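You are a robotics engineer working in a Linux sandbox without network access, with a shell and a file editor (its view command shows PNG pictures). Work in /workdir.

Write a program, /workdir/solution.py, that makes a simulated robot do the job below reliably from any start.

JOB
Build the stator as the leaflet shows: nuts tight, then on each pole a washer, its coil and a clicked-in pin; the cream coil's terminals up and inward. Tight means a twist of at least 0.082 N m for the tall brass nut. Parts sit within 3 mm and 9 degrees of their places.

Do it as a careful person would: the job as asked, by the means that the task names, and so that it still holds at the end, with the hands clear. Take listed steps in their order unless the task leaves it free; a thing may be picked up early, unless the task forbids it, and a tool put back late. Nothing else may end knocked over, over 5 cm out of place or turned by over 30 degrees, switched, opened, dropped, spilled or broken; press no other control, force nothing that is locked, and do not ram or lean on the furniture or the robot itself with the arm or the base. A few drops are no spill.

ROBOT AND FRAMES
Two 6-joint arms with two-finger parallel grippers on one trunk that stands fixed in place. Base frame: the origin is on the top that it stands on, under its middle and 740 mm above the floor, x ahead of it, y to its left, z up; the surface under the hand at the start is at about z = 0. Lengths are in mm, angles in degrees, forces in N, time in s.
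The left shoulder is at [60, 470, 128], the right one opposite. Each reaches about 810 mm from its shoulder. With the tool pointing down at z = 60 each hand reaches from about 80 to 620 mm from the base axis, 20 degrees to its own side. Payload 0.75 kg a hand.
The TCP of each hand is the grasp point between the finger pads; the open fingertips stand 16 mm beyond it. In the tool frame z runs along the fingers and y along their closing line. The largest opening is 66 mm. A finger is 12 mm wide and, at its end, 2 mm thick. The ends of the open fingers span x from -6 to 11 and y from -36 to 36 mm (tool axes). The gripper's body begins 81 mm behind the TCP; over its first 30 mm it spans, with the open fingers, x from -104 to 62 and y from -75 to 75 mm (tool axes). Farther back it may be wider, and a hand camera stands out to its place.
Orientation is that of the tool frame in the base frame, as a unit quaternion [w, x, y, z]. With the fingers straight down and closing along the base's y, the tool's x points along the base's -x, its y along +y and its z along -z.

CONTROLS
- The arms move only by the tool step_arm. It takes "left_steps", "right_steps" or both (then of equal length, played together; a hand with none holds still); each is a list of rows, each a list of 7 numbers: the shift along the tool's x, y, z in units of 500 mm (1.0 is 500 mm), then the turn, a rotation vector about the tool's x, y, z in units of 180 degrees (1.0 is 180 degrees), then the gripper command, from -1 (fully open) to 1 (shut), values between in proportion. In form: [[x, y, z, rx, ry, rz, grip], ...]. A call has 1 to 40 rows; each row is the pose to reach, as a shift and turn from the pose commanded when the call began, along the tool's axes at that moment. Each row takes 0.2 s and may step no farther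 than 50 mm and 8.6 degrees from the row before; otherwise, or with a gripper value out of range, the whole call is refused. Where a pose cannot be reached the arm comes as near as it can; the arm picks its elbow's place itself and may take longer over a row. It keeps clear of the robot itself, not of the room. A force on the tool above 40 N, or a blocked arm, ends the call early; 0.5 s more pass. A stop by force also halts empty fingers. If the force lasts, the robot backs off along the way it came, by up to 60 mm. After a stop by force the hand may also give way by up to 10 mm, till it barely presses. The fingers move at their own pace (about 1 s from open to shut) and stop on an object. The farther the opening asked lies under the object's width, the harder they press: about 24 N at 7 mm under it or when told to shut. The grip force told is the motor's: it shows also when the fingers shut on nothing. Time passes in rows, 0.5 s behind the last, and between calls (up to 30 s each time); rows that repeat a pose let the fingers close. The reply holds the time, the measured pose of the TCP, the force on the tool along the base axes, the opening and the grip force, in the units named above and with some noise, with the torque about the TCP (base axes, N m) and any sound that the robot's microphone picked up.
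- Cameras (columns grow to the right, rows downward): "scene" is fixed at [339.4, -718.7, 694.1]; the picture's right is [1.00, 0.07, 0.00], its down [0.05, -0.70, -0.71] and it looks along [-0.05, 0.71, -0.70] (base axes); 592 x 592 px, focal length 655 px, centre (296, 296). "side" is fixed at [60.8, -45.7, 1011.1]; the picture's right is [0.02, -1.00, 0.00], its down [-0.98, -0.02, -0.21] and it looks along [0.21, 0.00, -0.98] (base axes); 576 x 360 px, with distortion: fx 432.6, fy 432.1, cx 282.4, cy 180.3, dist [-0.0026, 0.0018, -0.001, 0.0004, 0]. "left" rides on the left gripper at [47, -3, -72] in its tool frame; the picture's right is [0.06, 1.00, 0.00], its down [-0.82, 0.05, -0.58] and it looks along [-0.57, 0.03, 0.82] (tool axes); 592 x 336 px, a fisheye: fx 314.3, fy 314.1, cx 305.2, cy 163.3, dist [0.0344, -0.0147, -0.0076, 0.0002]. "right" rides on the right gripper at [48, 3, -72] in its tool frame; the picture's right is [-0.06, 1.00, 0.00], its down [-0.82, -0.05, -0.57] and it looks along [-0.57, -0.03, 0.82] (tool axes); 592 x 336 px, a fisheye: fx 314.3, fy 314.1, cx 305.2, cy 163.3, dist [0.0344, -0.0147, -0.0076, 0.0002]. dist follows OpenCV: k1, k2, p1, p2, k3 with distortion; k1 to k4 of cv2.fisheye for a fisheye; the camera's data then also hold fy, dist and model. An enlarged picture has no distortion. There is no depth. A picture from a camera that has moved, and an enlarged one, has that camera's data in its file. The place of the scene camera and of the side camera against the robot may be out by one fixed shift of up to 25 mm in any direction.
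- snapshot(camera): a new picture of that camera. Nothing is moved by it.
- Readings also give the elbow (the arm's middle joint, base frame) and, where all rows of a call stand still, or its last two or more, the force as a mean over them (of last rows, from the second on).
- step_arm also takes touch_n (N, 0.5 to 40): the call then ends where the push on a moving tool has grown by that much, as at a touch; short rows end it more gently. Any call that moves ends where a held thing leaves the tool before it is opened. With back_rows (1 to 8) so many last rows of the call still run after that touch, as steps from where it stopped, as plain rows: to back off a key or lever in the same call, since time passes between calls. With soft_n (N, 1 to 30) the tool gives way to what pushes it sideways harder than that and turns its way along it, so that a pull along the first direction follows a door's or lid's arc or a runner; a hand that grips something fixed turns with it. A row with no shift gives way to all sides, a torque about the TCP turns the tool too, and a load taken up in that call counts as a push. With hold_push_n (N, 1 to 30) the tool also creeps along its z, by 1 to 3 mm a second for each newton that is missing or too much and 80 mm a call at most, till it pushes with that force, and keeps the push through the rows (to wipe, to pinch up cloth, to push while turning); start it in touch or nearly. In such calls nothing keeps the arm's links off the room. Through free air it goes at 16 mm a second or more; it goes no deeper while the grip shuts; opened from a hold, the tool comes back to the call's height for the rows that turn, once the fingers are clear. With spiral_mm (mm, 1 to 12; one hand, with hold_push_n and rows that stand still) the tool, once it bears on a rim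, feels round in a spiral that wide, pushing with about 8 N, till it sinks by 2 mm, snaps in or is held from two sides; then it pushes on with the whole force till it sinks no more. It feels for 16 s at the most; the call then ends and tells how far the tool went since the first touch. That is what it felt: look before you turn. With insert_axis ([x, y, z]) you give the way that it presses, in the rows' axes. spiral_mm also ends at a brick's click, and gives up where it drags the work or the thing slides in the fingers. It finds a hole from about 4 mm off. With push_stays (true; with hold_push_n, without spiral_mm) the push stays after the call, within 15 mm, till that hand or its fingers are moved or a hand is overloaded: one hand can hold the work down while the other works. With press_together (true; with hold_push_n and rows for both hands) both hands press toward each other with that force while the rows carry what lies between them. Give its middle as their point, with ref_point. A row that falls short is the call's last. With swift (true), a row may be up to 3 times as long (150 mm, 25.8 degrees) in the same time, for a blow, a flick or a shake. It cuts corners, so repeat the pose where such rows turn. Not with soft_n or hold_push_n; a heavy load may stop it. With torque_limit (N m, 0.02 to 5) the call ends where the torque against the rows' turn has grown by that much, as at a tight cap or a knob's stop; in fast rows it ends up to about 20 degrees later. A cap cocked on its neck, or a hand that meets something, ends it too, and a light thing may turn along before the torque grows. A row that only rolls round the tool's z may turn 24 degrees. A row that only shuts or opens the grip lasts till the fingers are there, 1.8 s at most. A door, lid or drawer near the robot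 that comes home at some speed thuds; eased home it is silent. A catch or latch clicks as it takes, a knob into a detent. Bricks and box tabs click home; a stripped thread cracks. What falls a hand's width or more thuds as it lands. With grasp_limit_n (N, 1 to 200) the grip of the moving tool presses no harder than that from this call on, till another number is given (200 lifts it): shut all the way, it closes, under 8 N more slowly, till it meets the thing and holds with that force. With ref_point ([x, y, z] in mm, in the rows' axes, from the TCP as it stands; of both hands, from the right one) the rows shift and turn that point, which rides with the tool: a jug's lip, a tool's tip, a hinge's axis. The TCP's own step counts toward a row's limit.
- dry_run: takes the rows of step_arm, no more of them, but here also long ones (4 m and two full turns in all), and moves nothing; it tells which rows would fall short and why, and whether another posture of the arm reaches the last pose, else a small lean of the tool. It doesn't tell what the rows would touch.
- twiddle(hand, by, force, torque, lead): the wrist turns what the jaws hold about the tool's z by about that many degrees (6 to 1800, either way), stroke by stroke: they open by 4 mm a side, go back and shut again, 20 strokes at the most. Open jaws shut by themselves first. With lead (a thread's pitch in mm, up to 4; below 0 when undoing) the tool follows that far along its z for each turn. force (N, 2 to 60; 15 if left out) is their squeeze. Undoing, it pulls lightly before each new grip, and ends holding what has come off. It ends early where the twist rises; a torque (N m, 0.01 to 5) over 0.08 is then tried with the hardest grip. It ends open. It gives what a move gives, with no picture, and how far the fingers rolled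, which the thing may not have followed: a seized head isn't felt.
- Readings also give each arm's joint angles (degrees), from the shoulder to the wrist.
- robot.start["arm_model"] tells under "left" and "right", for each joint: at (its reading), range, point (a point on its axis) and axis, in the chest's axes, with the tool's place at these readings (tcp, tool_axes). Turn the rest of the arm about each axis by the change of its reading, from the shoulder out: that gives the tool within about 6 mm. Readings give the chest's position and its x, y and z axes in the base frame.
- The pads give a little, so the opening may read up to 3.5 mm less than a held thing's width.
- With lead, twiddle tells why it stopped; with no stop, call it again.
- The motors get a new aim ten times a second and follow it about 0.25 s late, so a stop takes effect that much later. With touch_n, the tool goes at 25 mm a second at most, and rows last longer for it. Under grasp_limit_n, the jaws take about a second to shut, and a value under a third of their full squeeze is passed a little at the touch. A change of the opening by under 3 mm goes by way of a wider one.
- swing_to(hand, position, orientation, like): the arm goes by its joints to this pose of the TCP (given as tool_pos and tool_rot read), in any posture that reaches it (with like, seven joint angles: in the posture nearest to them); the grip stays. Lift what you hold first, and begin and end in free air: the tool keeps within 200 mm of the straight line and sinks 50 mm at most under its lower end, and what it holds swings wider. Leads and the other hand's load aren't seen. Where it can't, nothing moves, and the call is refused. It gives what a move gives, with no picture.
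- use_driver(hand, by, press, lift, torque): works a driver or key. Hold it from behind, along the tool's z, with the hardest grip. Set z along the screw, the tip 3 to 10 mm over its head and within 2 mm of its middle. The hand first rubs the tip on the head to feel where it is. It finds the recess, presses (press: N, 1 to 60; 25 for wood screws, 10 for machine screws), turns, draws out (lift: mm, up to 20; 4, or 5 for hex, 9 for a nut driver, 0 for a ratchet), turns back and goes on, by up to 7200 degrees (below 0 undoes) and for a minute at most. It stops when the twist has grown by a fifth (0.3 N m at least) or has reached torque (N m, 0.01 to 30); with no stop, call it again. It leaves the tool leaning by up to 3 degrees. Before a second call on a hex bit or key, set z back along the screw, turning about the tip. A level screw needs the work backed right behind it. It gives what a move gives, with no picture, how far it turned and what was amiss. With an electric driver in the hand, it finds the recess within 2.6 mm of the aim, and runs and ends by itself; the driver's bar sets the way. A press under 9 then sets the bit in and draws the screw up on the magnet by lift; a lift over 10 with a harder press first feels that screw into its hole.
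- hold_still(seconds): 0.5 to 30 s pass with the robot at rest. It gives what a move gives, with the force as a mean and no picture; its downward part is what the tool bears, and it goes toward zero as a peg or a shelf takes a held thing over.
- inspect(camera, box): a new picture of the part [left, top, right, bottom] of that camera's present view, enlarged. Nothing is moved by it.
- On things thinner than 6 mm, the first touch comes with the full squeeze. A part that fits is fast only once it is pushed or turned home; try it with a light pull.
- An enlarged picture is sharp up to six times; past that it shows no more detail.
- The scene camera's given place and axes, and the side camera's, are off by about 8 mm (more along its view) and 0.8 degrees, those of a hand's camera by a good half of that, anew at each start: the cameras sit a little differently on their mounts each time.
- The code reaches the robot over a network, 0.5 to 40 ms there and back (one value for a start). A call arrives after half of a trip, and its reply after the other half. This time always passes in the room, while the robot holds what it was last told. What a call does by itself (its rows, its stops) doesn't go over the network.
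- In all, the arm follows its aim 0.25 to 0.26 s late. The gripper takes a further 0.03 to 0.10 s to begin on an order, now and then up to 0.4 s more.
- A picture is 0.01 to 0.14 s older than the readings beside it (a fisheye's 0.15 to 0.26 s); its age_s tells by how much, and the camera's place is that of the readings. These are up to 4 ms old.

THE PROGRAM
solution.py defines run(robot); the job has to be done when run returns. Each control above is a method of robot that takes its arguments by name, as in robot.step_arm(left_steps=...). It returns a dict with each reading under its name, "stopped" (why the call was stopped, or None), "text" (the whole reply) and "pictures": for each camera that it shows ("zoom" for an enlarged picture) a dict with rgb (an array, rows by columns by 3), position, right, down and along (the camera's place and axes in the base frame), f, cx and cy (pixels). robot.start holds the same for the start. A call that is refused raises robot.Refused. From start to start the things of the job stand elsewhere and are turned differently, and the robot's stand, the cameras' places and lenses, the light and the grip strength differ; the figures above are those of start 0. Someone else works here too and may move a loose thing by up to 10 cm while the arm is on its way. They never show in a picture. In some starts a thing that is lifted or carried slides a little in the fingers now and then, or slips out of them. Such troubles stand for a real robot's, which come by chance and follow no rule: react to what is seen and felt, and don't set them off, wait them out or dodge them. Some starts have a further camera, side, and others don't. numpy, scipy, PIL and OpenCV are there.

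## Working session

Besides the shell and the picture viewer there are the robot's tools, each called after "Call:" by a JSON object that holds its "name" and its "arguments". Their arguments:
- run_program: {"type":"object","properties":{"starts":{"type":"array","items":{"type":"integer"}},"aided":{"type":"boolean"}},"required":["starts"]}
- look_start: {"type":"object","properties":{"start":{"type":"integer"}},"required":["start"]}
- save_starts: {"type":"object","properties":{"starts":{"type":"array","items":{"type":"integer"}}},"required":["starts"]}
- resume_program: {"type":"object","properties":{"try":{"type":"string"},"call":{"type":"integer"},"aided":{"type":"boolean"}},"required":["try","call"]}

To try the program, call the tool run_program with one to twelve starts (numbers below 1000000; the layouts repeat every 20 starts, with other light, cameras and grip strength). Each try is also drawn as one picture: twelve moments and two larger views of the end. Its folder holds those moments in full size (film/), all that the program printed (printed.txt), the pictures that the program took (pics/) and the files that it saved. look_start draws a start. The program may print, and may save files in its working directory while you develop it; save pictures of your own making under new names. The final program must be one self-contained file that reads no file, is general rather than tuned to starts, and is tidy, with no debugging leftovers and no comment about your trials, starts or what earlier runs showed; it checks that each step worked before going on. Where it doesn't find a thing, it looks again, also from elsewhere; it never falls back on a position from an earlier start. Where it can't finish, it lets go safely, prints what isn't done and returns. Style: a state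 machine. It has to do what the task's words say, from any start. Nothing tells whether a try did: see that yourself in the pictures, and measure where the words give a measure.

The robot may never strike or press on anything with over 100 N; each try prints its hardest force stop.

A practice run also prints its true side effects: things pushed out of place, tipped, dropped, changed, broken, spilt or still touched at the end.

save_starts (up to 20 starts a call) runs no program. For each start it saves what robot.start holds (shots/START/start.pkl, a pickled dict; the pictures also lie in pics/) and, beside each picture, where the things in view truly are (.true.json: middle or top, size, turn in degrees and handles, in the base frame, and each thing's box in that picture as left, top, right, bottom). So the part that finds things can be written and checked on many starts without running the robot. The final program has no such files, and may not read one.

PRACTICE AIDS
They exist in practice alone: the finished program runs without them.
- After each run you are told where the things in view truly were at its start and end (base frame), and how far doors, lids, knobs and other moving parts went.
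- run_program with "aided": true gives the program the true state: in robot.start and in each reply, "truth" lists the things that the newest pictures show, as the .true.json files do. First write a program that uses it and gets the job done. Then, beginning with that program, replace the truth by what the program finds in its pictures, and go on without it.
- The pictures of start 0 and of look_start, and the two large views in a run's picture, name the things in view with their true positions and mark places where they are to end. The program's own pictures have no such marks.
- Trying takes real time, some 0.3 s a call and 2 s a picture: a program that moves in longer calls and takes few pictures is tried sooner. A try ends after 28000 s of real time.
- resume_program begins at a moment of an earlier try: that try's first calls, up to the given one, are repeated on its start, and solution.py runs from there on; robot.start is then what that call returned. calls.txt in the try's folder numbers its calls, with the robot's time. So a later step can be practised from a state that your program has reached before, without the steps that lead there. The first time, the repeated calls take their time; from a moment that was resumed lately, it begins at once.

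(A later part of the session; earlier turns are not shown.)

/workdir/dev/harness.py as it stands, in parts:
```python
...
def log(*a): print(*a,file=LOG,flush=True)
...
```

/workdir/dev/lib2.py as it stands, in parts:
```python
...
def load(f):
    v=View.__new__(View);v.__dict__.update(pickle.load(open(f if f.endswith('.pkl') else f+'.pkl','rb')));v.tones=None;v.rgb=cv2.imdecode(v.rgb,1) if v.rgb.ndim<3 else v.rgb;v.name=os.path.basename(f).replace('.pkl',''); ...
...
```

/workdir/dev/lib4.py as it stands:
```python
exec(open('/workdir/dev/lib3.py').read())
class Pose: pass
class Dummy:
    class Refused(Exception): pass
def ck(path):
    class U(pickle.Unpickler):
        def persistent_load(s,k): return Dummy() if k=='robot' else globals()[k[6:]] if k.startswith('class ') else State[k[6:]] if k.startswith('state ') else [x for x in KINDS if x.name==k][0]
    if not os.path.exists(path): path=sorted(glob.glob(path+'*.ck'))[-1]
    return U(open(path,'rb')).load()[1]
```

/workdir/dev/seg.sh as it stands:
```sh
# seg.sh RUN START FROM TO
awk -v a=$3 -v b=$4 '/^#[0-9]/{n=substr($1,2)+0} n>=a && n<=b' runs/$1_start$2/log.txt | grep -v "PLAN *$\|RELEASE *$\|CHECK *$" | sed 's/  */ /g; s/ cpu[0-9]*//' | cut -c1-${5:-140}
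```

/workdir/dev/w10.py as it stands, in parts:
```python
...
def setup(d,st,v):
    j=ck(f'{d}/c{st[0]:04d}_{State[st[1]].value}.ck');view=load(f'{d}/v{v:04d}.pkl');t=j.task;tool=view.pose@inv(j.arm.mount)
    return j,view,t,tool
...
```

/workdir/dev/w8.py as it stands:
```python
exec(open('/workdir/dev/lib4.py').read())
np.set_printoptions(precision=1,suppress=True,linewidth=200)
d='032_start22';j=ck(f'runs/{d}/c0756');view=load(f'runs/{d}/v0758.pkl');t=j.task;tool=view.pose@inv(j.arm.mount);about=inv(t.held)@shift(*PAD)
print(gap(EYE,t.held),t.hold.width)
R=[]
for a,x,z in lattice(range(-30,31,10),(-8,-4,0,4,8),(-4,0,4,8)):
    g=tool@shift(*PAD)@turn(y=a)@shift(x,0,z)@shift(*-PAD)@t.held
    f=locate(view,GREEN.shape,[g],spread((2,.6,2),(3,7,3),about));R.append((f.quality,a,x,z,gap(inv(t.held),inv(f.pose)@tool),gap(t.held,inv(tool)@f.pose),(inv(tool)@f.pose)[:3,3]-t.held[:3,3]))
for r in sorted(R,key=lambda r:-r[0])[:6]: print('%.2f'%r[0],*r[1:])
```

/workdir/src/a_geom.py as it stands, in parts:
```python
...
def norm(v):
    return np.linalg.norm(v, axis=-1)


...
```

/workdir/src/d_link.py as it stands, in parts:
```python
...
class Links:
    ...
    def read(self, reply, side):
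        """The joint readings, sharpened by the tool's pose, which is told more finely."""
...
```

```bash
cd /workdir; cat > dev/w10b.py <<'EOF'
import pickle,numpy as np
np.set_printoptions(precision=1,suppress=True,linewidth=220)
R=pickle.load(open('/tmp/w10_20.pkl','rb'))+pickle.load(open('/tmp/w10_26.pkl','rb'))
import collections
for K in sorted({r[3] for r in R}):
  for S in('CARRY','ENTER'):
    L=[r for r in R if r[3]==K and r[1][1]==S]
    q=np.array([[f[0] for f in r[4]] for r in L]);p=np.array([[np.linalg.norm(f[2]) for f in r[4]] for r in L])
    print(K,S,len(L),'q med',np.round(np.median(q,0)*100),'q min',np.round(q.min(0)*100),'move med',np.median(p,0),'p90',np.percentile(p,90,axis=0))
print()
for r in R:
    a,b,c,e=r[4]
    if np.linalg.norm(b[2]-c[2])>.5 or c[0]<.6: print(r[0][-2:],r[2],r[1][1],r[3],*['| q%.2f n%d %s %.0f'%(f[0],f[1],f[2],f[3][4]) for f in (a,b,c)],'| %.2f n%d'%e[:2])
EOF
python3 dev/w10b.py
```

```text
copper coil CARRY 22 q med [83. 84. 84. 84.] q min [39. 71. 71. 71.] move med [0.5 0.5 0.5 0.5] p90 [0.9 1.2 1.2 1.2]
copper coil ENTER 25 q med [82. 82. 83. 83.] q min [53. 68. 67. 67.] move med [0.1 0.1 0.2 0.2] p90 [0.3 0.3 0.3 0.3]
core CARRY 20 q med [90. 90. 90. 90.] q min [11. 13. 85. 85.] move med [0.1 0.1 0.1 0.1] p90 [0.4 0.7 4.7 4.7]
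core ENTER 18 q med [90. 90. 90. 90.] q min [87. 87. 87. 87.] move med [0. 0. 0. 0.] p90 [0. 0. 0. 0.]
cream coil CARRY 11 q med [77. 76. 77. 77.] q min [68. 70. 70. 70.] move med [0.3 0.4 0.4 0.4] p90 [0.6 0.7 0.7 0.7]
cream coil ENTER 11 q med [78. 79. 79. 78.] q min [70. 70. 68. 68.] move med [0.1 0.2 0.3 0.3] p90 [0.2 0.4 0.4 0.4]
green coil CARRY 23 q med [86. 87. 87. 87.] q min [18. 32. 41. 41.] move med [0.5 0.6 0.6 0.6] p90 [0.8 1.  1.3 1.3]
green coil ENTER 43 q med [76. 76. 76. 75.] q min [43. 46. 46. 46.] move med [0.1 0.1 0.1 0.1] p90 [0.3 0.7 1.2 1.2]
nut CARRY 24 q med [96. 96. 96. 96.] q min [19. 24. 83. 83.] move med [0.4 0.4 0.5 0.5] p90 [0.8 1.2 1.3 1.3]
nut ENTER 24 q med [96. 96. 96. 96.] q min [73. 73. 73. 73.] move med [0.  0.1 0.1 0.1] p90 [0.1 0.2 0.2 0.2]
pickup CARRY 12 q med [91. 89. 89. 89.] q min [71. 83. 83. 83.] move med [0.3 0.3 0.3 0.3] p90 [0.6 0.7 0.7 0.7]
pickup ENTER 13 q med [88. 90. 90. 90.] q min [74. 71. 72. 72.] move med [0.1 0.1 0.1 0.1] p90 [0.1 0.2 0.2 0.2]
pin CARRY 57 q med [78. 82. 83. 83.] q min [13. 19. 35. 35.] move med [0.4 0.5 0.5 0.5] p90 [0.7 0.8 1.2 1.2]
pin ENTER 56 q med [81. 81. 81. 81.] q min [71. 69. 69. 69.] move med [0.1 0.1 0.1 0.1] p90 [0.1 0.3 0.3 0.3]
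washer CARRY 64 q med [95. 95. 96. 96.] q min [52. 59. 28. 28.] move med [0.3 0.5 0.5 0.5] p90 [0.6 0.9 0.9 0.9]
washer ENTER 69 q med [95. 95. 95. 93.] q min [66. 66. 66. 57.] move med [0.1 0.3 0.3 0.3] p90 [0.2 0.6 0.6 0.6]

21 161 CARRY core | q0.19 n700 [-0.1  0.4 -0.1] 0 | q0.20 n700 [-0.1  0.5 -0.5] 0 | q0.88 n700 [-1.3  0.2 -4.3] 13 | 0.88 n700
21 669 CARRY washer | q0.58 n170 [-0.2 -0.  -0.5] -1 | q0.66 n167 [ 0.3 -0.1 -1.2] -1 | q0.94 n171 [-1.3  0.1 -0.2] -1 | 0.94 n171
21 966 ENTER green coil | q0.79 n264 [ 0.1  0.  -0.2] 0 | q0.79 n264 [ 0.2  0.1 -0.4] 0 | q0.83 n266 [-0.6 -0.3  1.4] -1 | 0.83 n266
21 1121 CARRY pin | q0.39 n211 [ 0.1 -0.2  0. ] 0 | q0.46 n209 [-0.2 -0.3 -0.1] 2 | q0.86 n210 [-0.  -1.2 -0.5] 2 | 0.86 n210
21 1142 CARRY pin | q0.13 n199 [-0.6  0.4 -0.2] 0 | q0.23 n193 [-0.6  0.4 -0.7] -3 | q0.35 n193 [ 0.5  1.  -3.3] -4 | 0.35 n193
22 77 CARRY core | q0.11 n700 [ 0.1 -0.2  0.1] -0 | q0.13 n700 [ 0.  -0.7  0.5] -0 | q0.90 n700 [-2.6  0.  -5.7] 18 | 0.90 n700
22 758 CARRY green coil | q0.18 n262 [-0.   0.3  0. ] -0 | q0.32 n264 [-0.   0.5  0.5] -1 | q0.41 n268 [2.6 0.  0.7] 9 | 0.41 n268
22 762 ENTER green coil | q0.53 n284 [-0.1  0.   0.1] 0 | q0.54 n284 [-0.1  0.   0.2] 0 | q0.50 n293 [ 0.1  0.  -1.2] 4 | 0.50 n293
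22 770 ENTER green coil | q0.46 n292 [ 0.  -0.  -0.1] 0 | q0.46 n292 [ 0.  -0.1 -0.1] 0 | q0.56 n291 [-0.1 -0.   0.6] -2 | 0.56 n291
22 779 ENTER green coil | q0.55 n291 [ 0.1  0.1 -0. ] 0 | q0.55 n291 [ 0.1  0.1 -0.1] 0 | q0.46 n284 [-0.   0.   1.4] -4 | 0.46 n284
22 798 ENTER green coil | q0.43 n290 [ 0.4  0.  -0.1] -0 | q0.53 n290 [ 0.7 -0.  -0.6] -0 | q0.47 n280 [0.6 0.1 0.8] -4 | 0.47 n280
22 809 ENTER green coil | q0.43 n290 [ 0.4  0.  -0.1] -0 | q0.51 n290 [ 0.7 -0.1 -0.6] -0 | q0.49 n280 [0.6 0.1 0.8] -4 | 0.49 n280
22 817 ENTER green coil | q0.43 n290 [ 0.4  0.  -0.1] -0 | q0.48 n291 [ 0.7  0.1 -0.6] -0 | q0.48 n280 [0.5 0.1 0.8] -4 | 0.48 n280
22 825 ENTER green coil | q0.44 n290 [ 0.4  0.1 -0.1] -0 | q0.50 n290 [ 0.7  0.1 -0.6] -0 | q0.47 n280 [0.6 0.2 0.8] -4 | 0.47 n280
22 829 SET_DOWN green coil | q0.47 n239 [0.1 0.1 0.1] -0 | q0.48 n238 [0.1 0.1 0.1] -0 | q0.46 n240 [0.1 0.5 0.1] -0 | 0.46 n240
22 886 ENTER green coil | q0.64 n308 [ 0.  -0.  -0.1] 0 | q0.68 n304 [ 0.  -0.  -0.1] -0 | q0.69 n281 [ 0.2  0.1 -0.5] 1 | 0.69 n281
23 439 CARRY washer | q0.52 n171 [ 0.1 -0.1  0.1] 0 | q0.59 n172 [-0.5  0.   1.2] -0 | q0.96 n169 [-0.9 -0.  -0.6] 1 | 0.96 n169
25 252 CARRY nut | q0.19 n163 [-0.5  0.  -0.3] -0 | q0.24 n166 [-0.3 -0.2 -0.2] -3 | q0.95 n178 [ 1.2 -0.1  2.2] -0 | 0.95 n178
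25 1179 CARRY pin | q0.13 n160 [-0.  -0.1 -0. ] 0 | q0.23 n159 [-0.4 -0.2 -0. ] 2 | q0.94 n172 [1.2 0.5 1.1] -1 | 0.94 n172
26 89 CARRY core | q0.23 n700 [ 0.1 -0.4 -0.4] 0 | q0.23 n700 [ 0.  -0.4 -0.6] 0 | q0.89 n700 [-1.  -0.1 -3.4] 10 | 0.89 n700
27 750 ENTER green coil | q0.76 n266 [ 0.   0.1 -0. ] -0 | q0.76 n266 [ 0.   0.1 -0.1] -0 | q0.75 n267 [-0.5 -0.1  1.2] -1 | 0.75 n267
27 893 CARRY pin | q0.27 n156 [-0.1  0.4  0. ] -0 | q0.34 n162 [-0.2  0.5  0.5] -1 | q0.79 n162 [0.9 0.2 1.3] -0 | 0.79 n162
28 710 CARRY washer | q0.66 n110 [ 0.1 -0.   0.1] -0 | q0.66 n110 [ 0.1 -0.   0.1] -0 | q0.58 n112 [-0.6  0.  -0.1] -2 | 0.58 n112
28 856 ENTER green coil | q0.75 n261 [0.  0.1 0. ] -0 | q0.75 n261 [0.  0.1 0. ] -0 | q0.75 n264 [-0.5 -0.2  1.2] -1 | 0.75 n264
28 1103 CARRY pin | q0.15 n148 [-0.1 -0.1 -0.1] -0 | q0.19 n148 [-0.1 -0.3 -0.5] 1 | q0.86 n150 [-3.1 -0.5  1.1] -2 | 0.86 n150
29 718 CARRY washer | q0.61 n100 [ 0.3 -0.   0.1] 1 | q0.61 n100 [ 0.3 -0.   0.1] 1 | q0.28 n110 [ 0.2  0.  -0.3] 3 | 0.28 n110
29 1093 SET_DOWN pin | q0.53 n17 [ 0.2 -0.1  0.1] -0 | q0.78 n18 [ 0.2 -0.3  0.4] 1 | q0.56 n18 [ 0.5 -0.1  0.2] 2 | 0.56 n18
31 99 CARRY core | q0.14 n700 [ 0.2 -0.3  0.1] -0 | q0.16 n700 [ 0.3 -0.6  0. ] -0 | q0.92 n700 [-3.3 -0.1 -5.9] 18 | 0.92 n700
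31 842 CARRY green coil | q0.62 n265 [ 0.5 -0.1  0.6] -1 | q0.70 n266 [ 0.3 -0.1  1. ] -1 | q0.77 n266 [-0.1  0.1  1.7] -3 | 0.77 n266
```

```bash
cd /workdir; python3 dev/w8.py; cat > /tmp/a.py <<'EOF'
exec(open('/workdir/dev/w10.py').read().split("if __name__")[0])
for d,c,v in [(22,756,758),(21,1140,1142),(28,1101,1103),(25,250,252),(22,75,77),(31,840,842)]:
    d=f'runs/032_start{d}';f=[int(os.path.basename(x)[1:5]) for x in glob.glob(f'{d}/c*_bring.ck')];c=max(x for x in f if x<v)
    j,view,t,tool=setup(d,(c,'CARRY'),v);print(d,v,'down in tool',-tool[2,:3]*10)
EOF
python3 /tmp/a.py; sh dev/seg.sh 032 21 1125 1165 200
```

```text
[ -0.5   0.   12.3 179.6  -0.  -11.8] 37.0
0.79 20.0 0.0 8.0 [ 0.4 -0.6 -9.4  0.  -4.9  0.8] [ 0.2 -0.6 -9.5  0.1 -4.9  0.8] [1.5 0.6 9.4]
0.79 -10.0 4.0 4.0 [ 0.3 -0.6 -9.4 -0.  -4.8  0.8] [ 0.3 -0.6 -9.5  0.1 -4.8  0.8] [1.5 0.6 9.4]
0.79 10.0 4.0 8.0 [ 0.4 -0.6 -9.4  0.  -4.9  0.8] [ 0.3 -0.6 -9.5  0.1 -4.9  0.8] [1.5 0.6 9.4]
0.79 0.0 4.0 4.0 [ 0.3 -0.6 -9.4 -0.  -4.9  0.8] [ 0.3 -0.6 -9.5  0.1 -4.9  0.8] [1.5 0.6 9.4]
0.79 10.0 4.0 4.0 [ 0.3 -0.6 -9.4  0.  -4.9  0.8] [ 0.3 -0.6 -9.5  0.1 -4.9  0.8] [1.5 0.6 9.3]
0.79 10.0 0.0 0.0 [ 0.3 -0.6 -9.3  0.  -4.8  0.8] [ 0.3 -0.6 -9.5  0.1 -4.8  0.8] [1.5 0.6 9.3]
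runs/032_start22 758 down in tool [ 1.3 -0.   9.9]
runs/032_start21 1142 down in tool [ 2.2 -0.7  9.7]
runs/032_start28 1103 down in tool [-8.7 -0.1  5. ]
runs/032_start25 252 down in tool [2.6 0.  9.7]
runs/032_start22 77 down in tool [3.8 0.  9.3]
runs/032_start31 842 down in tool [ 1.3 -0.   9.9]
#1139 t1862 CARRY pin left (257,-84) seat108 lean14 try1 miss1
 load v1142 q0.94 n186/2 [ 2.85 0.54 3.44 3.32 -14.84 0.24] w 10.6
 load v1144 q0.92 n185/1 [ 0.02 0.04 -0.1 0.14 0.03 -0.09] w 10.6
#1144 t1867 ENTER 
 load v1146 q0.93 n182/1 [ 0.03 -0.01 -0.03 -0.03 -0.15 0.04] w 10.6
 base q0.79 n200/1 [ 0.3 0.33 1.18 0.01 -0.33 0.26]
 settle True 7 [ 0.4 0.27 0.2 0.05 -1.06 0.99]
 slide_on 8.0 -> 7.4 [-0.16 0.53 7.44 0.24 0.18 0.08] F [-0.3 0.7 -0.7]
#1155 t1882 PUSH 
 slide_on 7.4 -> 3.9 [0.08 0.41 3.86 0.06 0.39 0.11] F [-2.5 3.8 3.7]
 #1160 ['heard: snap']
 base q0.73 n262/1 [ 0.58 1.02 0.72 -0.04 -0.48 0.22]
 onseat v1165 q0.88 n265/1 True [ 1.36 2.08 0.39 0.14 1.36 -0.95 1.84 -0.35] done
#1165 t1894 FETCH pin right (449,-156) seat36 lean7 try1 miss0
 examine v1169 q0.94 n276/1 [ 0.26 0.47 -0.61 -0.3 -0.82 6.47] z 10.6
 settle True 3 [ 0.09 0.01 -0.82 0.18 -0.21 0.02]
```

```bash
cd /workdir; cat > /tmp/a.py <<'EOF'
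import re,glob,numpy as np
for d in sorted(glob.glob('runs/032_start*')):
    k=None;Y={}
    for l in open(d+'/log.txt'):
        if m:=re.match(r'#\d+ t\d+ cpu\d+ FETCH (\w+).*seat(-?\d+)',l): k=m[1][:3]+(m[2] if m[1]=='nut' else '')
        elif m:=re.match(r'   base q(\S+) n(\d+).*\[(.*)\]',l): Y.setdefault(k,[]).append(float(m[3].split()[5]))
        elif (m:=re.match(r'   onseat.*\[(.*)\] done',l)) and k=='cor': Y['done']=[float(m[1].split()[7])]
    print(d[-2:],' '.join('%s %s'%(k,np.round(v,1) if k.startswith('nut') else '%.1f±%.1f'%(np.median(v),np.std(v))) for k,v in Y.items()))
EOF
python3 /tmp/a.py; cat src/e_parts.py | head -60; cat src/a_geom.py
```

```text
20 cor 0.2±0.3 done 2.3±0.0 nut72 [1.7 1.8 1.8 2.  1.9 1.7] nut-72 [1.7 1.6 1.7 1.6 1.7 1.6] was 1.6±0.1
21 cor 0.1±0.1 done 0.2±0.0 nut-72 [0.4 0.3 0.4 0.4 0.4 0.3 0.4 0.3 0.2 0.2] nut72 [0.3 0.4 0.2 0.2 0.2 0.2 0.2 0.2 0.2 0.2 0.2 0.1] was 0.1±0.0 cre 0.3±0.0 cop 0.2±0.1 gre 0.2±0.1 pin 0.1±0.1 pic 0.0±0.0
22 cor -0.1±0.1 done -1.9±0.0 nut72 [-2.1 -2.  -2.  -1.9 -1.9 -2. ] nut-72 [-2.  -2.  -2.1 -2.  -2.1 -2.2] was -2.1±0.2 cre -2.0±0.1 cop -1.9±0.1 gre 0.0±0.8 pin -1.9±0.3 pic 0.0±0.4
23 cor -0.1±0.2 done 0.8±0.0 nut-72 [0.5 0.4 0.5 0.4 0.4 0.3] nut72 [0.4 0.4 0.3 0.3 0.2 0.2] was 0.2±0.0 cre 0.2±0.0 cop 0.3±0.2 gre 0.2±0.0 pin 0.2±0.1 pic 0.1±0.1
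24 cor 0.1±0.0 done 0.9±0.0 nut72 [1.  1.  1.1 1.  1.  0.8] nut-72 [0.8 0.9 0.8 0.9 0.8 0.9] was 0.8±0.1 cre 0.8±0.0 cop 0.9±0.0 gre 0.8±0.1 pin 0.7±0.2 pic 0.1±0.1
25 cor 0.4±0.1 done 1.9±0.0 nut-72 [1.9 1.9 2.3 2.1 2.1 1.9] nut72 [1.9 2.  2.  1.9 1.9 1.9] was 1.9±0.1 cre 1.9±0.0 cop 1.8±0.1 gre 1.9±0.8 pin 1.7±0.7 pic 0.0±0.0
26 cor -0.0±0.1 done 0.2±0.0 nut72 [ 0.1  0.1  0.   0.1  0.1  0.   0.  -0.1] nut-72 [-0.  -0.   0.1 -0.   0.1  0. ] was -0.0±0.1 cre -0.1±0.0 cop -0.0±0.0 gre -0.0±0.3 pin -0.0±0.2 pic 0.5±0.3
27 cor 0.3±0.0 done 0.0±0.0 nut-72 [0.2 0.1 0.2 0.2 0.1 0. ] nut72 [-0.  -0.   0.   0.1 -0.   0. ] was 0.0±0.0 cre -0.0±0.0 cop 0.0±0.0 gre 0.1±0.1 pin 0.1±0.0 pic -0.0±0.1
28 cor 0.2±0.0 done 0.4±0.0 nut72 [0.5 0.5 0.5 0.5 0.6 0.5 0.4 0.4 0.3 0.3] nut-72 [0.2 0.2 0.3 0.3 0.3 0.2] was 0.3±0.0 cre 0.3±0.0 cop 0.3±0.0 gre 0.3±0.1 pin 0.2±0.1 pic -0.0±0.1
29 cor 0.0±0.0 done 0.1±0.0 nut72 [ 0.   0.1  0.4  0.1  0.  -0.1] nut-72 [-0.1 -0.  -0.1 -0.1 -0.1 -0.1 -0.1 -0.2 -0.2 -0.2 -0.3 -0.3] was -0.2±0.0 cre -0.2±0.0 cop -0.2±0.0 gre -0.2±0.0 pin -0.1±0.1 pic -0.2±0.2
31 cor -0.1±0.1 done -0.6±0.0 nut-72 [-0.7 -0.7 -0.7 -0.6 -0.7 -0.7] nut72 [-0.8 -0.8 -0.7 -0.7 -0.8 -0.7 -0.8 -0.8] was -0.8±0.1 cre -0.8±0.0 cop -0.8±0.1 gre -0.6±0.2 pin -0.8±0.1 pic 0.1±0.2
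33 cor 0.1±0.1 done 0.3±0.0 nut-72 [0.4 0.4 0.4 0.3 0.3 0.2] nut72 [0.2 0.2 0.1 0.1 0.2 0.1] was 0.1±0.0 cre 0.2±0.1 cop 0.2±0.0 gre 0.1±0.1 pin 0.1±0.1 pic -0.0±0.1
# ---------------------------------------------------------------------------------------------
# The kit. The fixture's frame lies on the table under the hub, with the SOURCE mark towards -x.
# ---------------------------------------------------------------------------------------------

BASE_Z, PLATE_Z, BOSS_Z, CORE_Z, HUB_Z, STUD_Z, DOWEL_Z = 5.8, 25.2, 41.2, 54.0, 54.6, 62.7, 33.2
POLE_Z = CORE_Z - 6
POLE_ROOT, POLE_TIP, PIN_RADIUS, STUD_RADIUS, DOWEL_RADIUS = 28.0, 62.0, 55.44, 21.5, 62.2
POLES, STUDS = (180, 108, -108, 36, -36), (72, -72)
WASHER_T, COIL_T, PIN_HEAD, PIN_SHANK = 1.6, 19.0, 10.65, 11.35
SIDEWAYS = turn(x=90) @ turn(y=90)


def fixture_shape():
    shape = Shape(1.5)
    shape.loft(circle(72.3, n=120), [(PLATE_Z - 3.45, 0), (PLATE_Z, 0)], creases=[0, 1])
    for angle in (72, 144, -72, -144):
        shape.mark(spun(oblong(2.84, 8.28, 2.83, 6) + [63.13, 0], angle), PLATE_Z, 1)
    shape.loft(circle(25.93, n=64), [(PLATE_Z, 0), (BOSS_Z, 0)], creases=[None, 1])
    shape.loft(circle(12.63, n=48), [(BOSS_Z, 0), (HUB_Z - 1.9, 0), (HUB_Z, 1.58)], creases=[None, 0, 1])
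    shape.mark(circle(8.93, n=48), HUB_Z, 0)
    for sign in (1, -1):
        stud, dowel = turn(z=sign * STUDS[0]) @ shift(STUD_RADIUS), shift(DOWEL_RADIUS, 14 * sign)
        shape.loft(circle(2.5, n=24), [(BOSS_Z, 0), (STUD_Z - 1, 0), (STUD_Z, 1)], stud, creases=[None, 0, 1])
        shape.loft(circle(2, n=24), [(PLATE_Z, 0), (DOWEL_Z - 1, 0), (DOWEL_Z, 1)], dowel, creases=[1, 0, 1])
        shape.solid(circle(2.5), BOSS_Z, STUD_Z, stud)
        shape.solid(circle(2), PLATE_Z, DOWEL_Z, dowel)
    shape.loft(oblong(60.1, 82), [(0, 0), (BASE_Z - 1, 0), (BASE_Z, 1)], creases=[0, 0, 0], sides=False)
    shape.solid(circle(72.3, n=120), PLATE_Z - 3.45, PLATE_Z)
    shape.solid(circle(25.9), PLATE_Z, BOSS_Z)
    shape.solid(circle(12.6), BOSS_Z, HUB_Z - 1)
    shape.solid(oblong(60.1, 82), 0, BASE_Z)
    return shape


def core_shape():
    """The white dot lies towards -x."""
    shape = Shape(1.2)
    pole = np.array([[POLE_ROOT, -9.55], [POLE_TIP - 1.6, -9.55], [POLE_TIP, -7.95], [POLE_TIP, 7.95],
                     [POLE_TIP - 1.6, 9.55], [POLE_ROOT, 9.55], [POLE_ROOT, POLE_ROOT * np.tan(36 * RAD)]])
    outline = np.vstack([spun(pole, 180 + 72 * k) for k in range(5)])
    shape.loft(outline, [(-6, 0), (6, 0)])
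    shape.loft(circle(12.86, n=48), [(-6, 0), (6, 0)], hole=True)
    shape.spacing = 0.5
    for angle in POLES:
        shape.mark(spun(circle(2.1, PIN_RADIUS, n=24), angle), 6, 1)
    for angle in STUDS:
        shape.mark(spun(circle(2.77, STUD_RADIUS, n=24), angle), 6, 1)
    shape.mark(circle(3.45, -STUD_RADIUS, n=24), 6, -1)
    shape.solid(outline, -6, 6, holes=[circle(12.86)])
    return shape


def nut_shape():
    """Two of its flats look along x."""
    shape = Shape(0.5)
    outline = spun(circle(6 / np.cos(30 * RAD), n=6), 30)
    shape.loft(outline, [(-6, 0), (6, 0)])
    shape.spacing = 0.25
    for face in (EYE, turn(x=180)):
        shape.mark(circle(2.8), 6, 1, face)
import copy
import enum
import itertools

import cv2
import numpy as np
from scipy.optimize import linear_sum_assignment
from scipy.spatial.transform import Rotation

cv2.setNumThreads(1)

# ---------------------------------------------------------------------------------------------
# Frames: 4 x 4 matrices in mm. Small moves are 6-vectors: shift in mm, then turn in degrees.
# ---------------------------------------------------------------------------------------------

RAD = np.pi / 180
EYE = np.eye(4)
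UP = np.array([0.0, 0.0, 1.0])


def frame(rot=None, pos=(0, 0, 0)):
    out = np.eye(4)
    if rot is not None:
        out[:3, :3] = rot
    out[:3, 3] = pos
    return out


def shift(x=0.0, y=0.0, z=0.0):
    return frame(None, (x, y, z))


def turn(x=0.0, y=0.0, z=0.0):
    return frame(cv2.Rodrigues(np.array([x, y, z], float) * RAD)[0])


def nudge(d):
    return shift(*d[:3]) @ turn(*d[3:])


def inv(pose):
    return frame(pose[:3, :3].T, -pose[:3, :3].T @ pose[:3, 3])


def gap(a, b):
    """The small move d, in a's axes, with a @ nudge(d) == b."""
    d = inv(a) @ b
    return np.r_[d[:3, 3], Rotation.from_matrix(d[:3, :3]).as_rotvec() / RAD]


def carry(pose, points):
    return np.asarray(points, float) @ pose[:3, :3].T + pose[:3, 3]


def norm(v):
    return np.linalg.norm(v, axis=-1)


def unit(v):
    return v / np.maximum(norm(v), 1e-9)[..., None]


def heading(v):
    return np.arctan2(v[1], v[0]) / RAD


def wrap(angle, period=360.0):
    return (angle + period / 2) % period - period / 2


def spread(shifts, turns, about=EYE):
    """Covariance of a small move whose independent parts are given in the frame `about`."""
    rot, pos = about[:3, :3], about[:3, 3]
    m = np.zeros((6, 6))
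    m[:3, :3] = m[3:, 3:] = rot
    m[:3, 3:] = np.cross(pos, rot.T).T * RAD
    m = m * np.r_[np.broadcast_to(shifts, 3), np.broadcast_to(turns, 3)]
    return m @ m.T
```

```bash
cd /workdir; grep -h "discover pin" runs/032_start*/log.txt | grep -- "|-1.0" | cut -c1-220; grep -H "FETCH pin.*stage" runs/032_start*/log.txt | cut -c1-140; sh dev/seg.sh 032 28 1020 1110 170
```

```text
   discover pin [52] (439,-253,11|1.0 q0.81) (271,55,11|1.0 q0.76) (212,-94,11|1.0 q0.73) (177,-214,11|-1.0 q0.71) (259,-71,11|1.0 q0.68) 
   discover pin [115] (618,-389,11|-1.0 q0.53) 
   discover pin [55] (374,-232,11|1.0 q0.76) (103,-232,11|1.0 q0.75) (201,-83,11|1.0 q0.72) (259,-194,11|-1.0 q0.71) (328,44,6|-0.0 q0.60) 
   discover pin [53] (437,35,11|1.0 q0.79) (118,-309,11|1.0 q0.75) (285,-376,11|1.0 q0.74) (343,116,11|1.0 q0.63) (326,-401,11|-1.0 q0.51) 
   discover pin [55] (542,-190,11|1.0 q0.85) (309,-264,11|1.0 q0.74) (454,-202,11|1.0 q0.73) (451,-126,11|-1.0 q0.72) (496,-59,11|-1.0 q0.53) 
   discover pin [53] (273,-104,11|1.0 q0.78) (428,-232,11|1.0 q0.77) (472,-171,11|1.0 q0.75) (201,-286,11|-1.0 q0.72) (475,-45,11|1.0 q0.63) 
   discover pin [1080] (168,-296,10|-1.0 q0.69) 
runs/032_start21/log.txt:#1199 t1957 cpu211 FETCH pin right (618,-389) seat-108 lean45 try1 miss0 stage(110,-111)
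runs/032_start22/log.txt:#1084 t1800 cpu218 FETCH pin right (259,-194) seat180 lean44 try1 miss0 stage(110,-142)
runs/032_start24/log.txt:#1018 t1666 cpu184 FETCH pin right (326,-401) seat36 lean44 try1 miss0 stage(130,68)
runs/032_start25/log.txt:#1163 t1999 cpu256 FETCH pin right (451,-126) seat108 lean44 try1 miss0 stage(130,-107)
runs/032_start25/log.txt:#1249 t2145 cpu282 FETCH pin right (496,-59) seat36 lean45 try1 miss0 stage(130,-107)
runs/032_start28/log.txt:#1124 t1812 cpu195 FETCH pin right (257,-186) seat36 lean22 try2 miss0 stage(170,7)
runs/032_start29/log.txt:#1060 t1696 cpu178 FETCH pin right (201,-286) seat108 lean44 try1 miss0 stage(130,110)
runs/032_start29/log.txt:#1080 t1749 cpu189 FETCH pin right (168,-296) seat108 lean43 try4 miss0 stage(130,110)
#1022 t1615 PUSH 
 #1023 ['heard: snap']
 slide_on 6.7 -> -0.0 [ 0. -0.23 -0.02 0.1 0.18 0.06] F [ 0.2 -0.3 3.5]
 base q0.80 n243/1 [ 0.4 -0.14 -0.07 -0.05 -0.4 0.16]
 onseat v1028 q0.85 n266/1 True [ 0.74 1.66 0.28 -0.08 0.74 0.27 1.63 0.16] done
#1028 t1622 FETCH pin right (488,-392) seat108 lean14 try2 miss0
 examine v1030 q0.87 n282/1 [-0.47 -0.51 -0.36 -0.39 1.12 -0.36] z 10.9
 settle True 2 [ 0.65 -0.42 -0.15 -0.58 -0.34 0.27]
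#1037 t1646 CARRY pin right (487,-392) seat108 lean15 try2 miss0
 load v1040 q0.83 n165/1 [ 0.25 -0.15 0. -0.37 -0.68 0.05] w 10.6
#1040 t1654 ENTER 
 load v1042 q0.84 n164/1 [-0.05 0.05 0.05 0.21 -0.01 -0.06] w 10.6
 base q0.90 n177/1 [ 0.37 0.23 -0.5 0. -0.23 0.24]
 settle True 5 [-0.02 0.21 0.05 0.08 0.04 0.49]
 #1049 stopped in row 3 (right hand): it sank and bears again, or is held from two sides; the commanded pose is now the measured one ['the right tool went since the first
 feel 9.6 -> 0.8 [-0.66 0.18 0.77 -0.35 0.36 -3.06] F [-1. -0.8 -0.7]
 slide_on 0.8 -> 0.8 [-0.66 0.18 0.77 -0.35 0.36 -3.06] F [-1. -0.8 -0.7]
#1049 t1673 PUSH 
 slide_on 0.8 -> 0.5 [-0.75 0.22 0.49 -0.43 -0.15 0.34] F [ 0.7 0.8 -0.2]
 base q0.78 n218/1 [ 0.1 0.44 -0.33 0.05 0.01 0.25]
 onseat v1056 q0.86 n266/1 True [ 0.55 0.23 0.04 0.03 0.55 -0.17 0.16 0.05] done
#1056 t1681 FETCH pin right (461,-248) seat-36 lean14 try1 miss0
 examine v1060 q0.89 n280/1 [-2.13 -0.27 -0.31 -0.79 1.36 -6.14] z 11.0
 settle True 5 [-0.39 0.23 -0.86 -0.68 -0.71 -0.12]
#1071 t1715 CARRY pin right (459,-247) seat-36 lean15 try1 miss0
 load v1073 q0.79 n164/1 [ 0.09 -0.2 -0.27 -0.49 -0.16 0.09] w 10.6
#1073 t1717 ENTER 
 load v1075 q0.77 n161/1 [-0.12 -0.04 0.23 -0.21 -0.32 -0.02] w 10.6
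 base q0.91 n174/1 [-0.05 -0.26 -0.22 -0.13 -0.11 0.27]
 settle True 2 [-0.04 -0.05 -0.6 -0.43 0.36 0.51]
 slide_on 8.0 -> 6.2 [-0.82 -0.15 6.18 0.12 0.07 0.07] F [2.2 1.9 0.5]
#1079 t1727 PUSH 
 slide_on 6.2 -> 1.8 [-0.64 0.05 1.75 0.35 0. 0.01] F [2.7 2.5 6.1]
 #1082 ['heard: snap']
 base q0.75 n189/1 [ 0.01 -0.25 -0.49 -0.12 -0.27 0.25]
 onseat v1087 q0.90 n266/1 True [ 0.51 0.47 -0.11 0.05 0.51 -0.24 -0.41 -0.2 ] done
#1087 t1736 FETCH pin right (248,-252) seat36 lean7 try1 miss0
 examine v1089 q0.05 n278/4 None None
#1089 t1749 SEARCH 
 discover pin [1091] (257,-186,6|-0.0 q0.57) 
#1091 t1753 FETCH pin right (365,-482) seat180 lean29 try2 miss0
 examine v1093 q0.83 n299/1 [-0.24 0.07 0.1 2.26 -1.14 0.3 ] z 5.6
 settle True 2 [-0.13 -0.49 -0.03 -0.53 0.44 -0.07]
#1101 t1777 CARRY pin right (364,-482) seat180 lean30 try2 miss0
 load v1103 q0.86 n150/1 [ 3.8 -0.62 -0.76 -1.95 -2.27 -3.63] w 10.6
#1103 t1785 ENTER 
 load v1105 q0.77 n152/1 [ 0.09 -0.05 -0.14 -0.16 0.11 -0.21] w 10.6
 base q0.87 n157/1 [ 0.84 -0.12 -0.5 0.17 -0.03 0.32]
 settle True 7 [-0.34 -0.31 -0.25 0.44 -0.88 0.69]
 slide_on 8.2 -> 7.8 [ 0. 0.25 7.85 -0.01 0.45 0.31] F [0.3 2.2 1. ]
```

```bash
cd /workdir; sh dev/seg.sh 032 29 1060 1135 150 | grep -v "^ settle\|base q"
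```

```text
#1060 t1696 FETCH pin right (201,-286) seat108 lean44 try1 miss0 stage(130,110)
 examine v1063 q0.96 n213/2 [ 2.02 -1. -1.07 22.9 -176.89 -0.03] z 11.8
#1063 t1715 FETCH pin right (203,-287) seat108 lean22 try2 miss0
 examine v1065 q0.89 n296/1 [ 0.01 0.22 0.26 -0.23 -0.65 0.36] z 12.1
#1076 t1738 FETCH pin right (203,-287) seat108 lean22 try3 miss0
 examine v1078 q0.18 n267/4 None None
#1078 t1745 SEARCH 
 discover pin [1080] (168,-296,10|-1.0 q0.69) 
#1080 t1749 FETCH pin right (168,-296) seat108 lean43 try4 miss0 stage(130,110)
 examine v1082 q0.80 n152/1 [-0.37 0.5 0.02 -0.01 1.19 -0.17] z 10.5
#1090 t1772 SET_DOWN 
 load v1093 q1.00 n17/2 [-0.69 0.44 -2.17 -0.19 3.36 0.05] w 2.7
#1102 t1793 FETCH pin left (130,110) seat108 lean30 try5 miss0
 examine v1106 q0.87 n301/1 [-1.05 -5.76 0.61 0.19 0.37 0. ] z 6.5
#1114 t1818 CARRY pin left (126,106) seat108 lean30 try5 miss0
 load v1116 q0.83 n150/1 [ 0.46 -0.04 0.58 0.07 0.23 0.14] w 10.6
#1116 t1825 ENTER 
 load v1118 q0.86 n150/1 [-0.04 0. 0.02 0. 0.07 0.12] w 10.6
 slide_on 6.7 -> 6.7 [-0.26 -0.19 6.72 0.38 -0.94 0.53] F [0.7 0.8 0.5]
#1125 t1837 PUSH 
 slide_on 6.7 -> 3.9 [-0.93 0.1 3.93 -0.04 0.56 -0.07] F [-2.7 2.4 6. ]
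 #1129 ['heard: snap']
 onseat v1134 q0.97 n264/1 True [ 1.05 2.08 0.25 0.03 1.05 -0.23 2.07 -0.31] done
#1134 t1848 FETCH pickup left (466,56) seat0 lean8 try1 miss0
 examine v1136 q0.86 n378/1 [-0.01 0.12 -0.26 0.74 0.14 0.29] z -0.3
```

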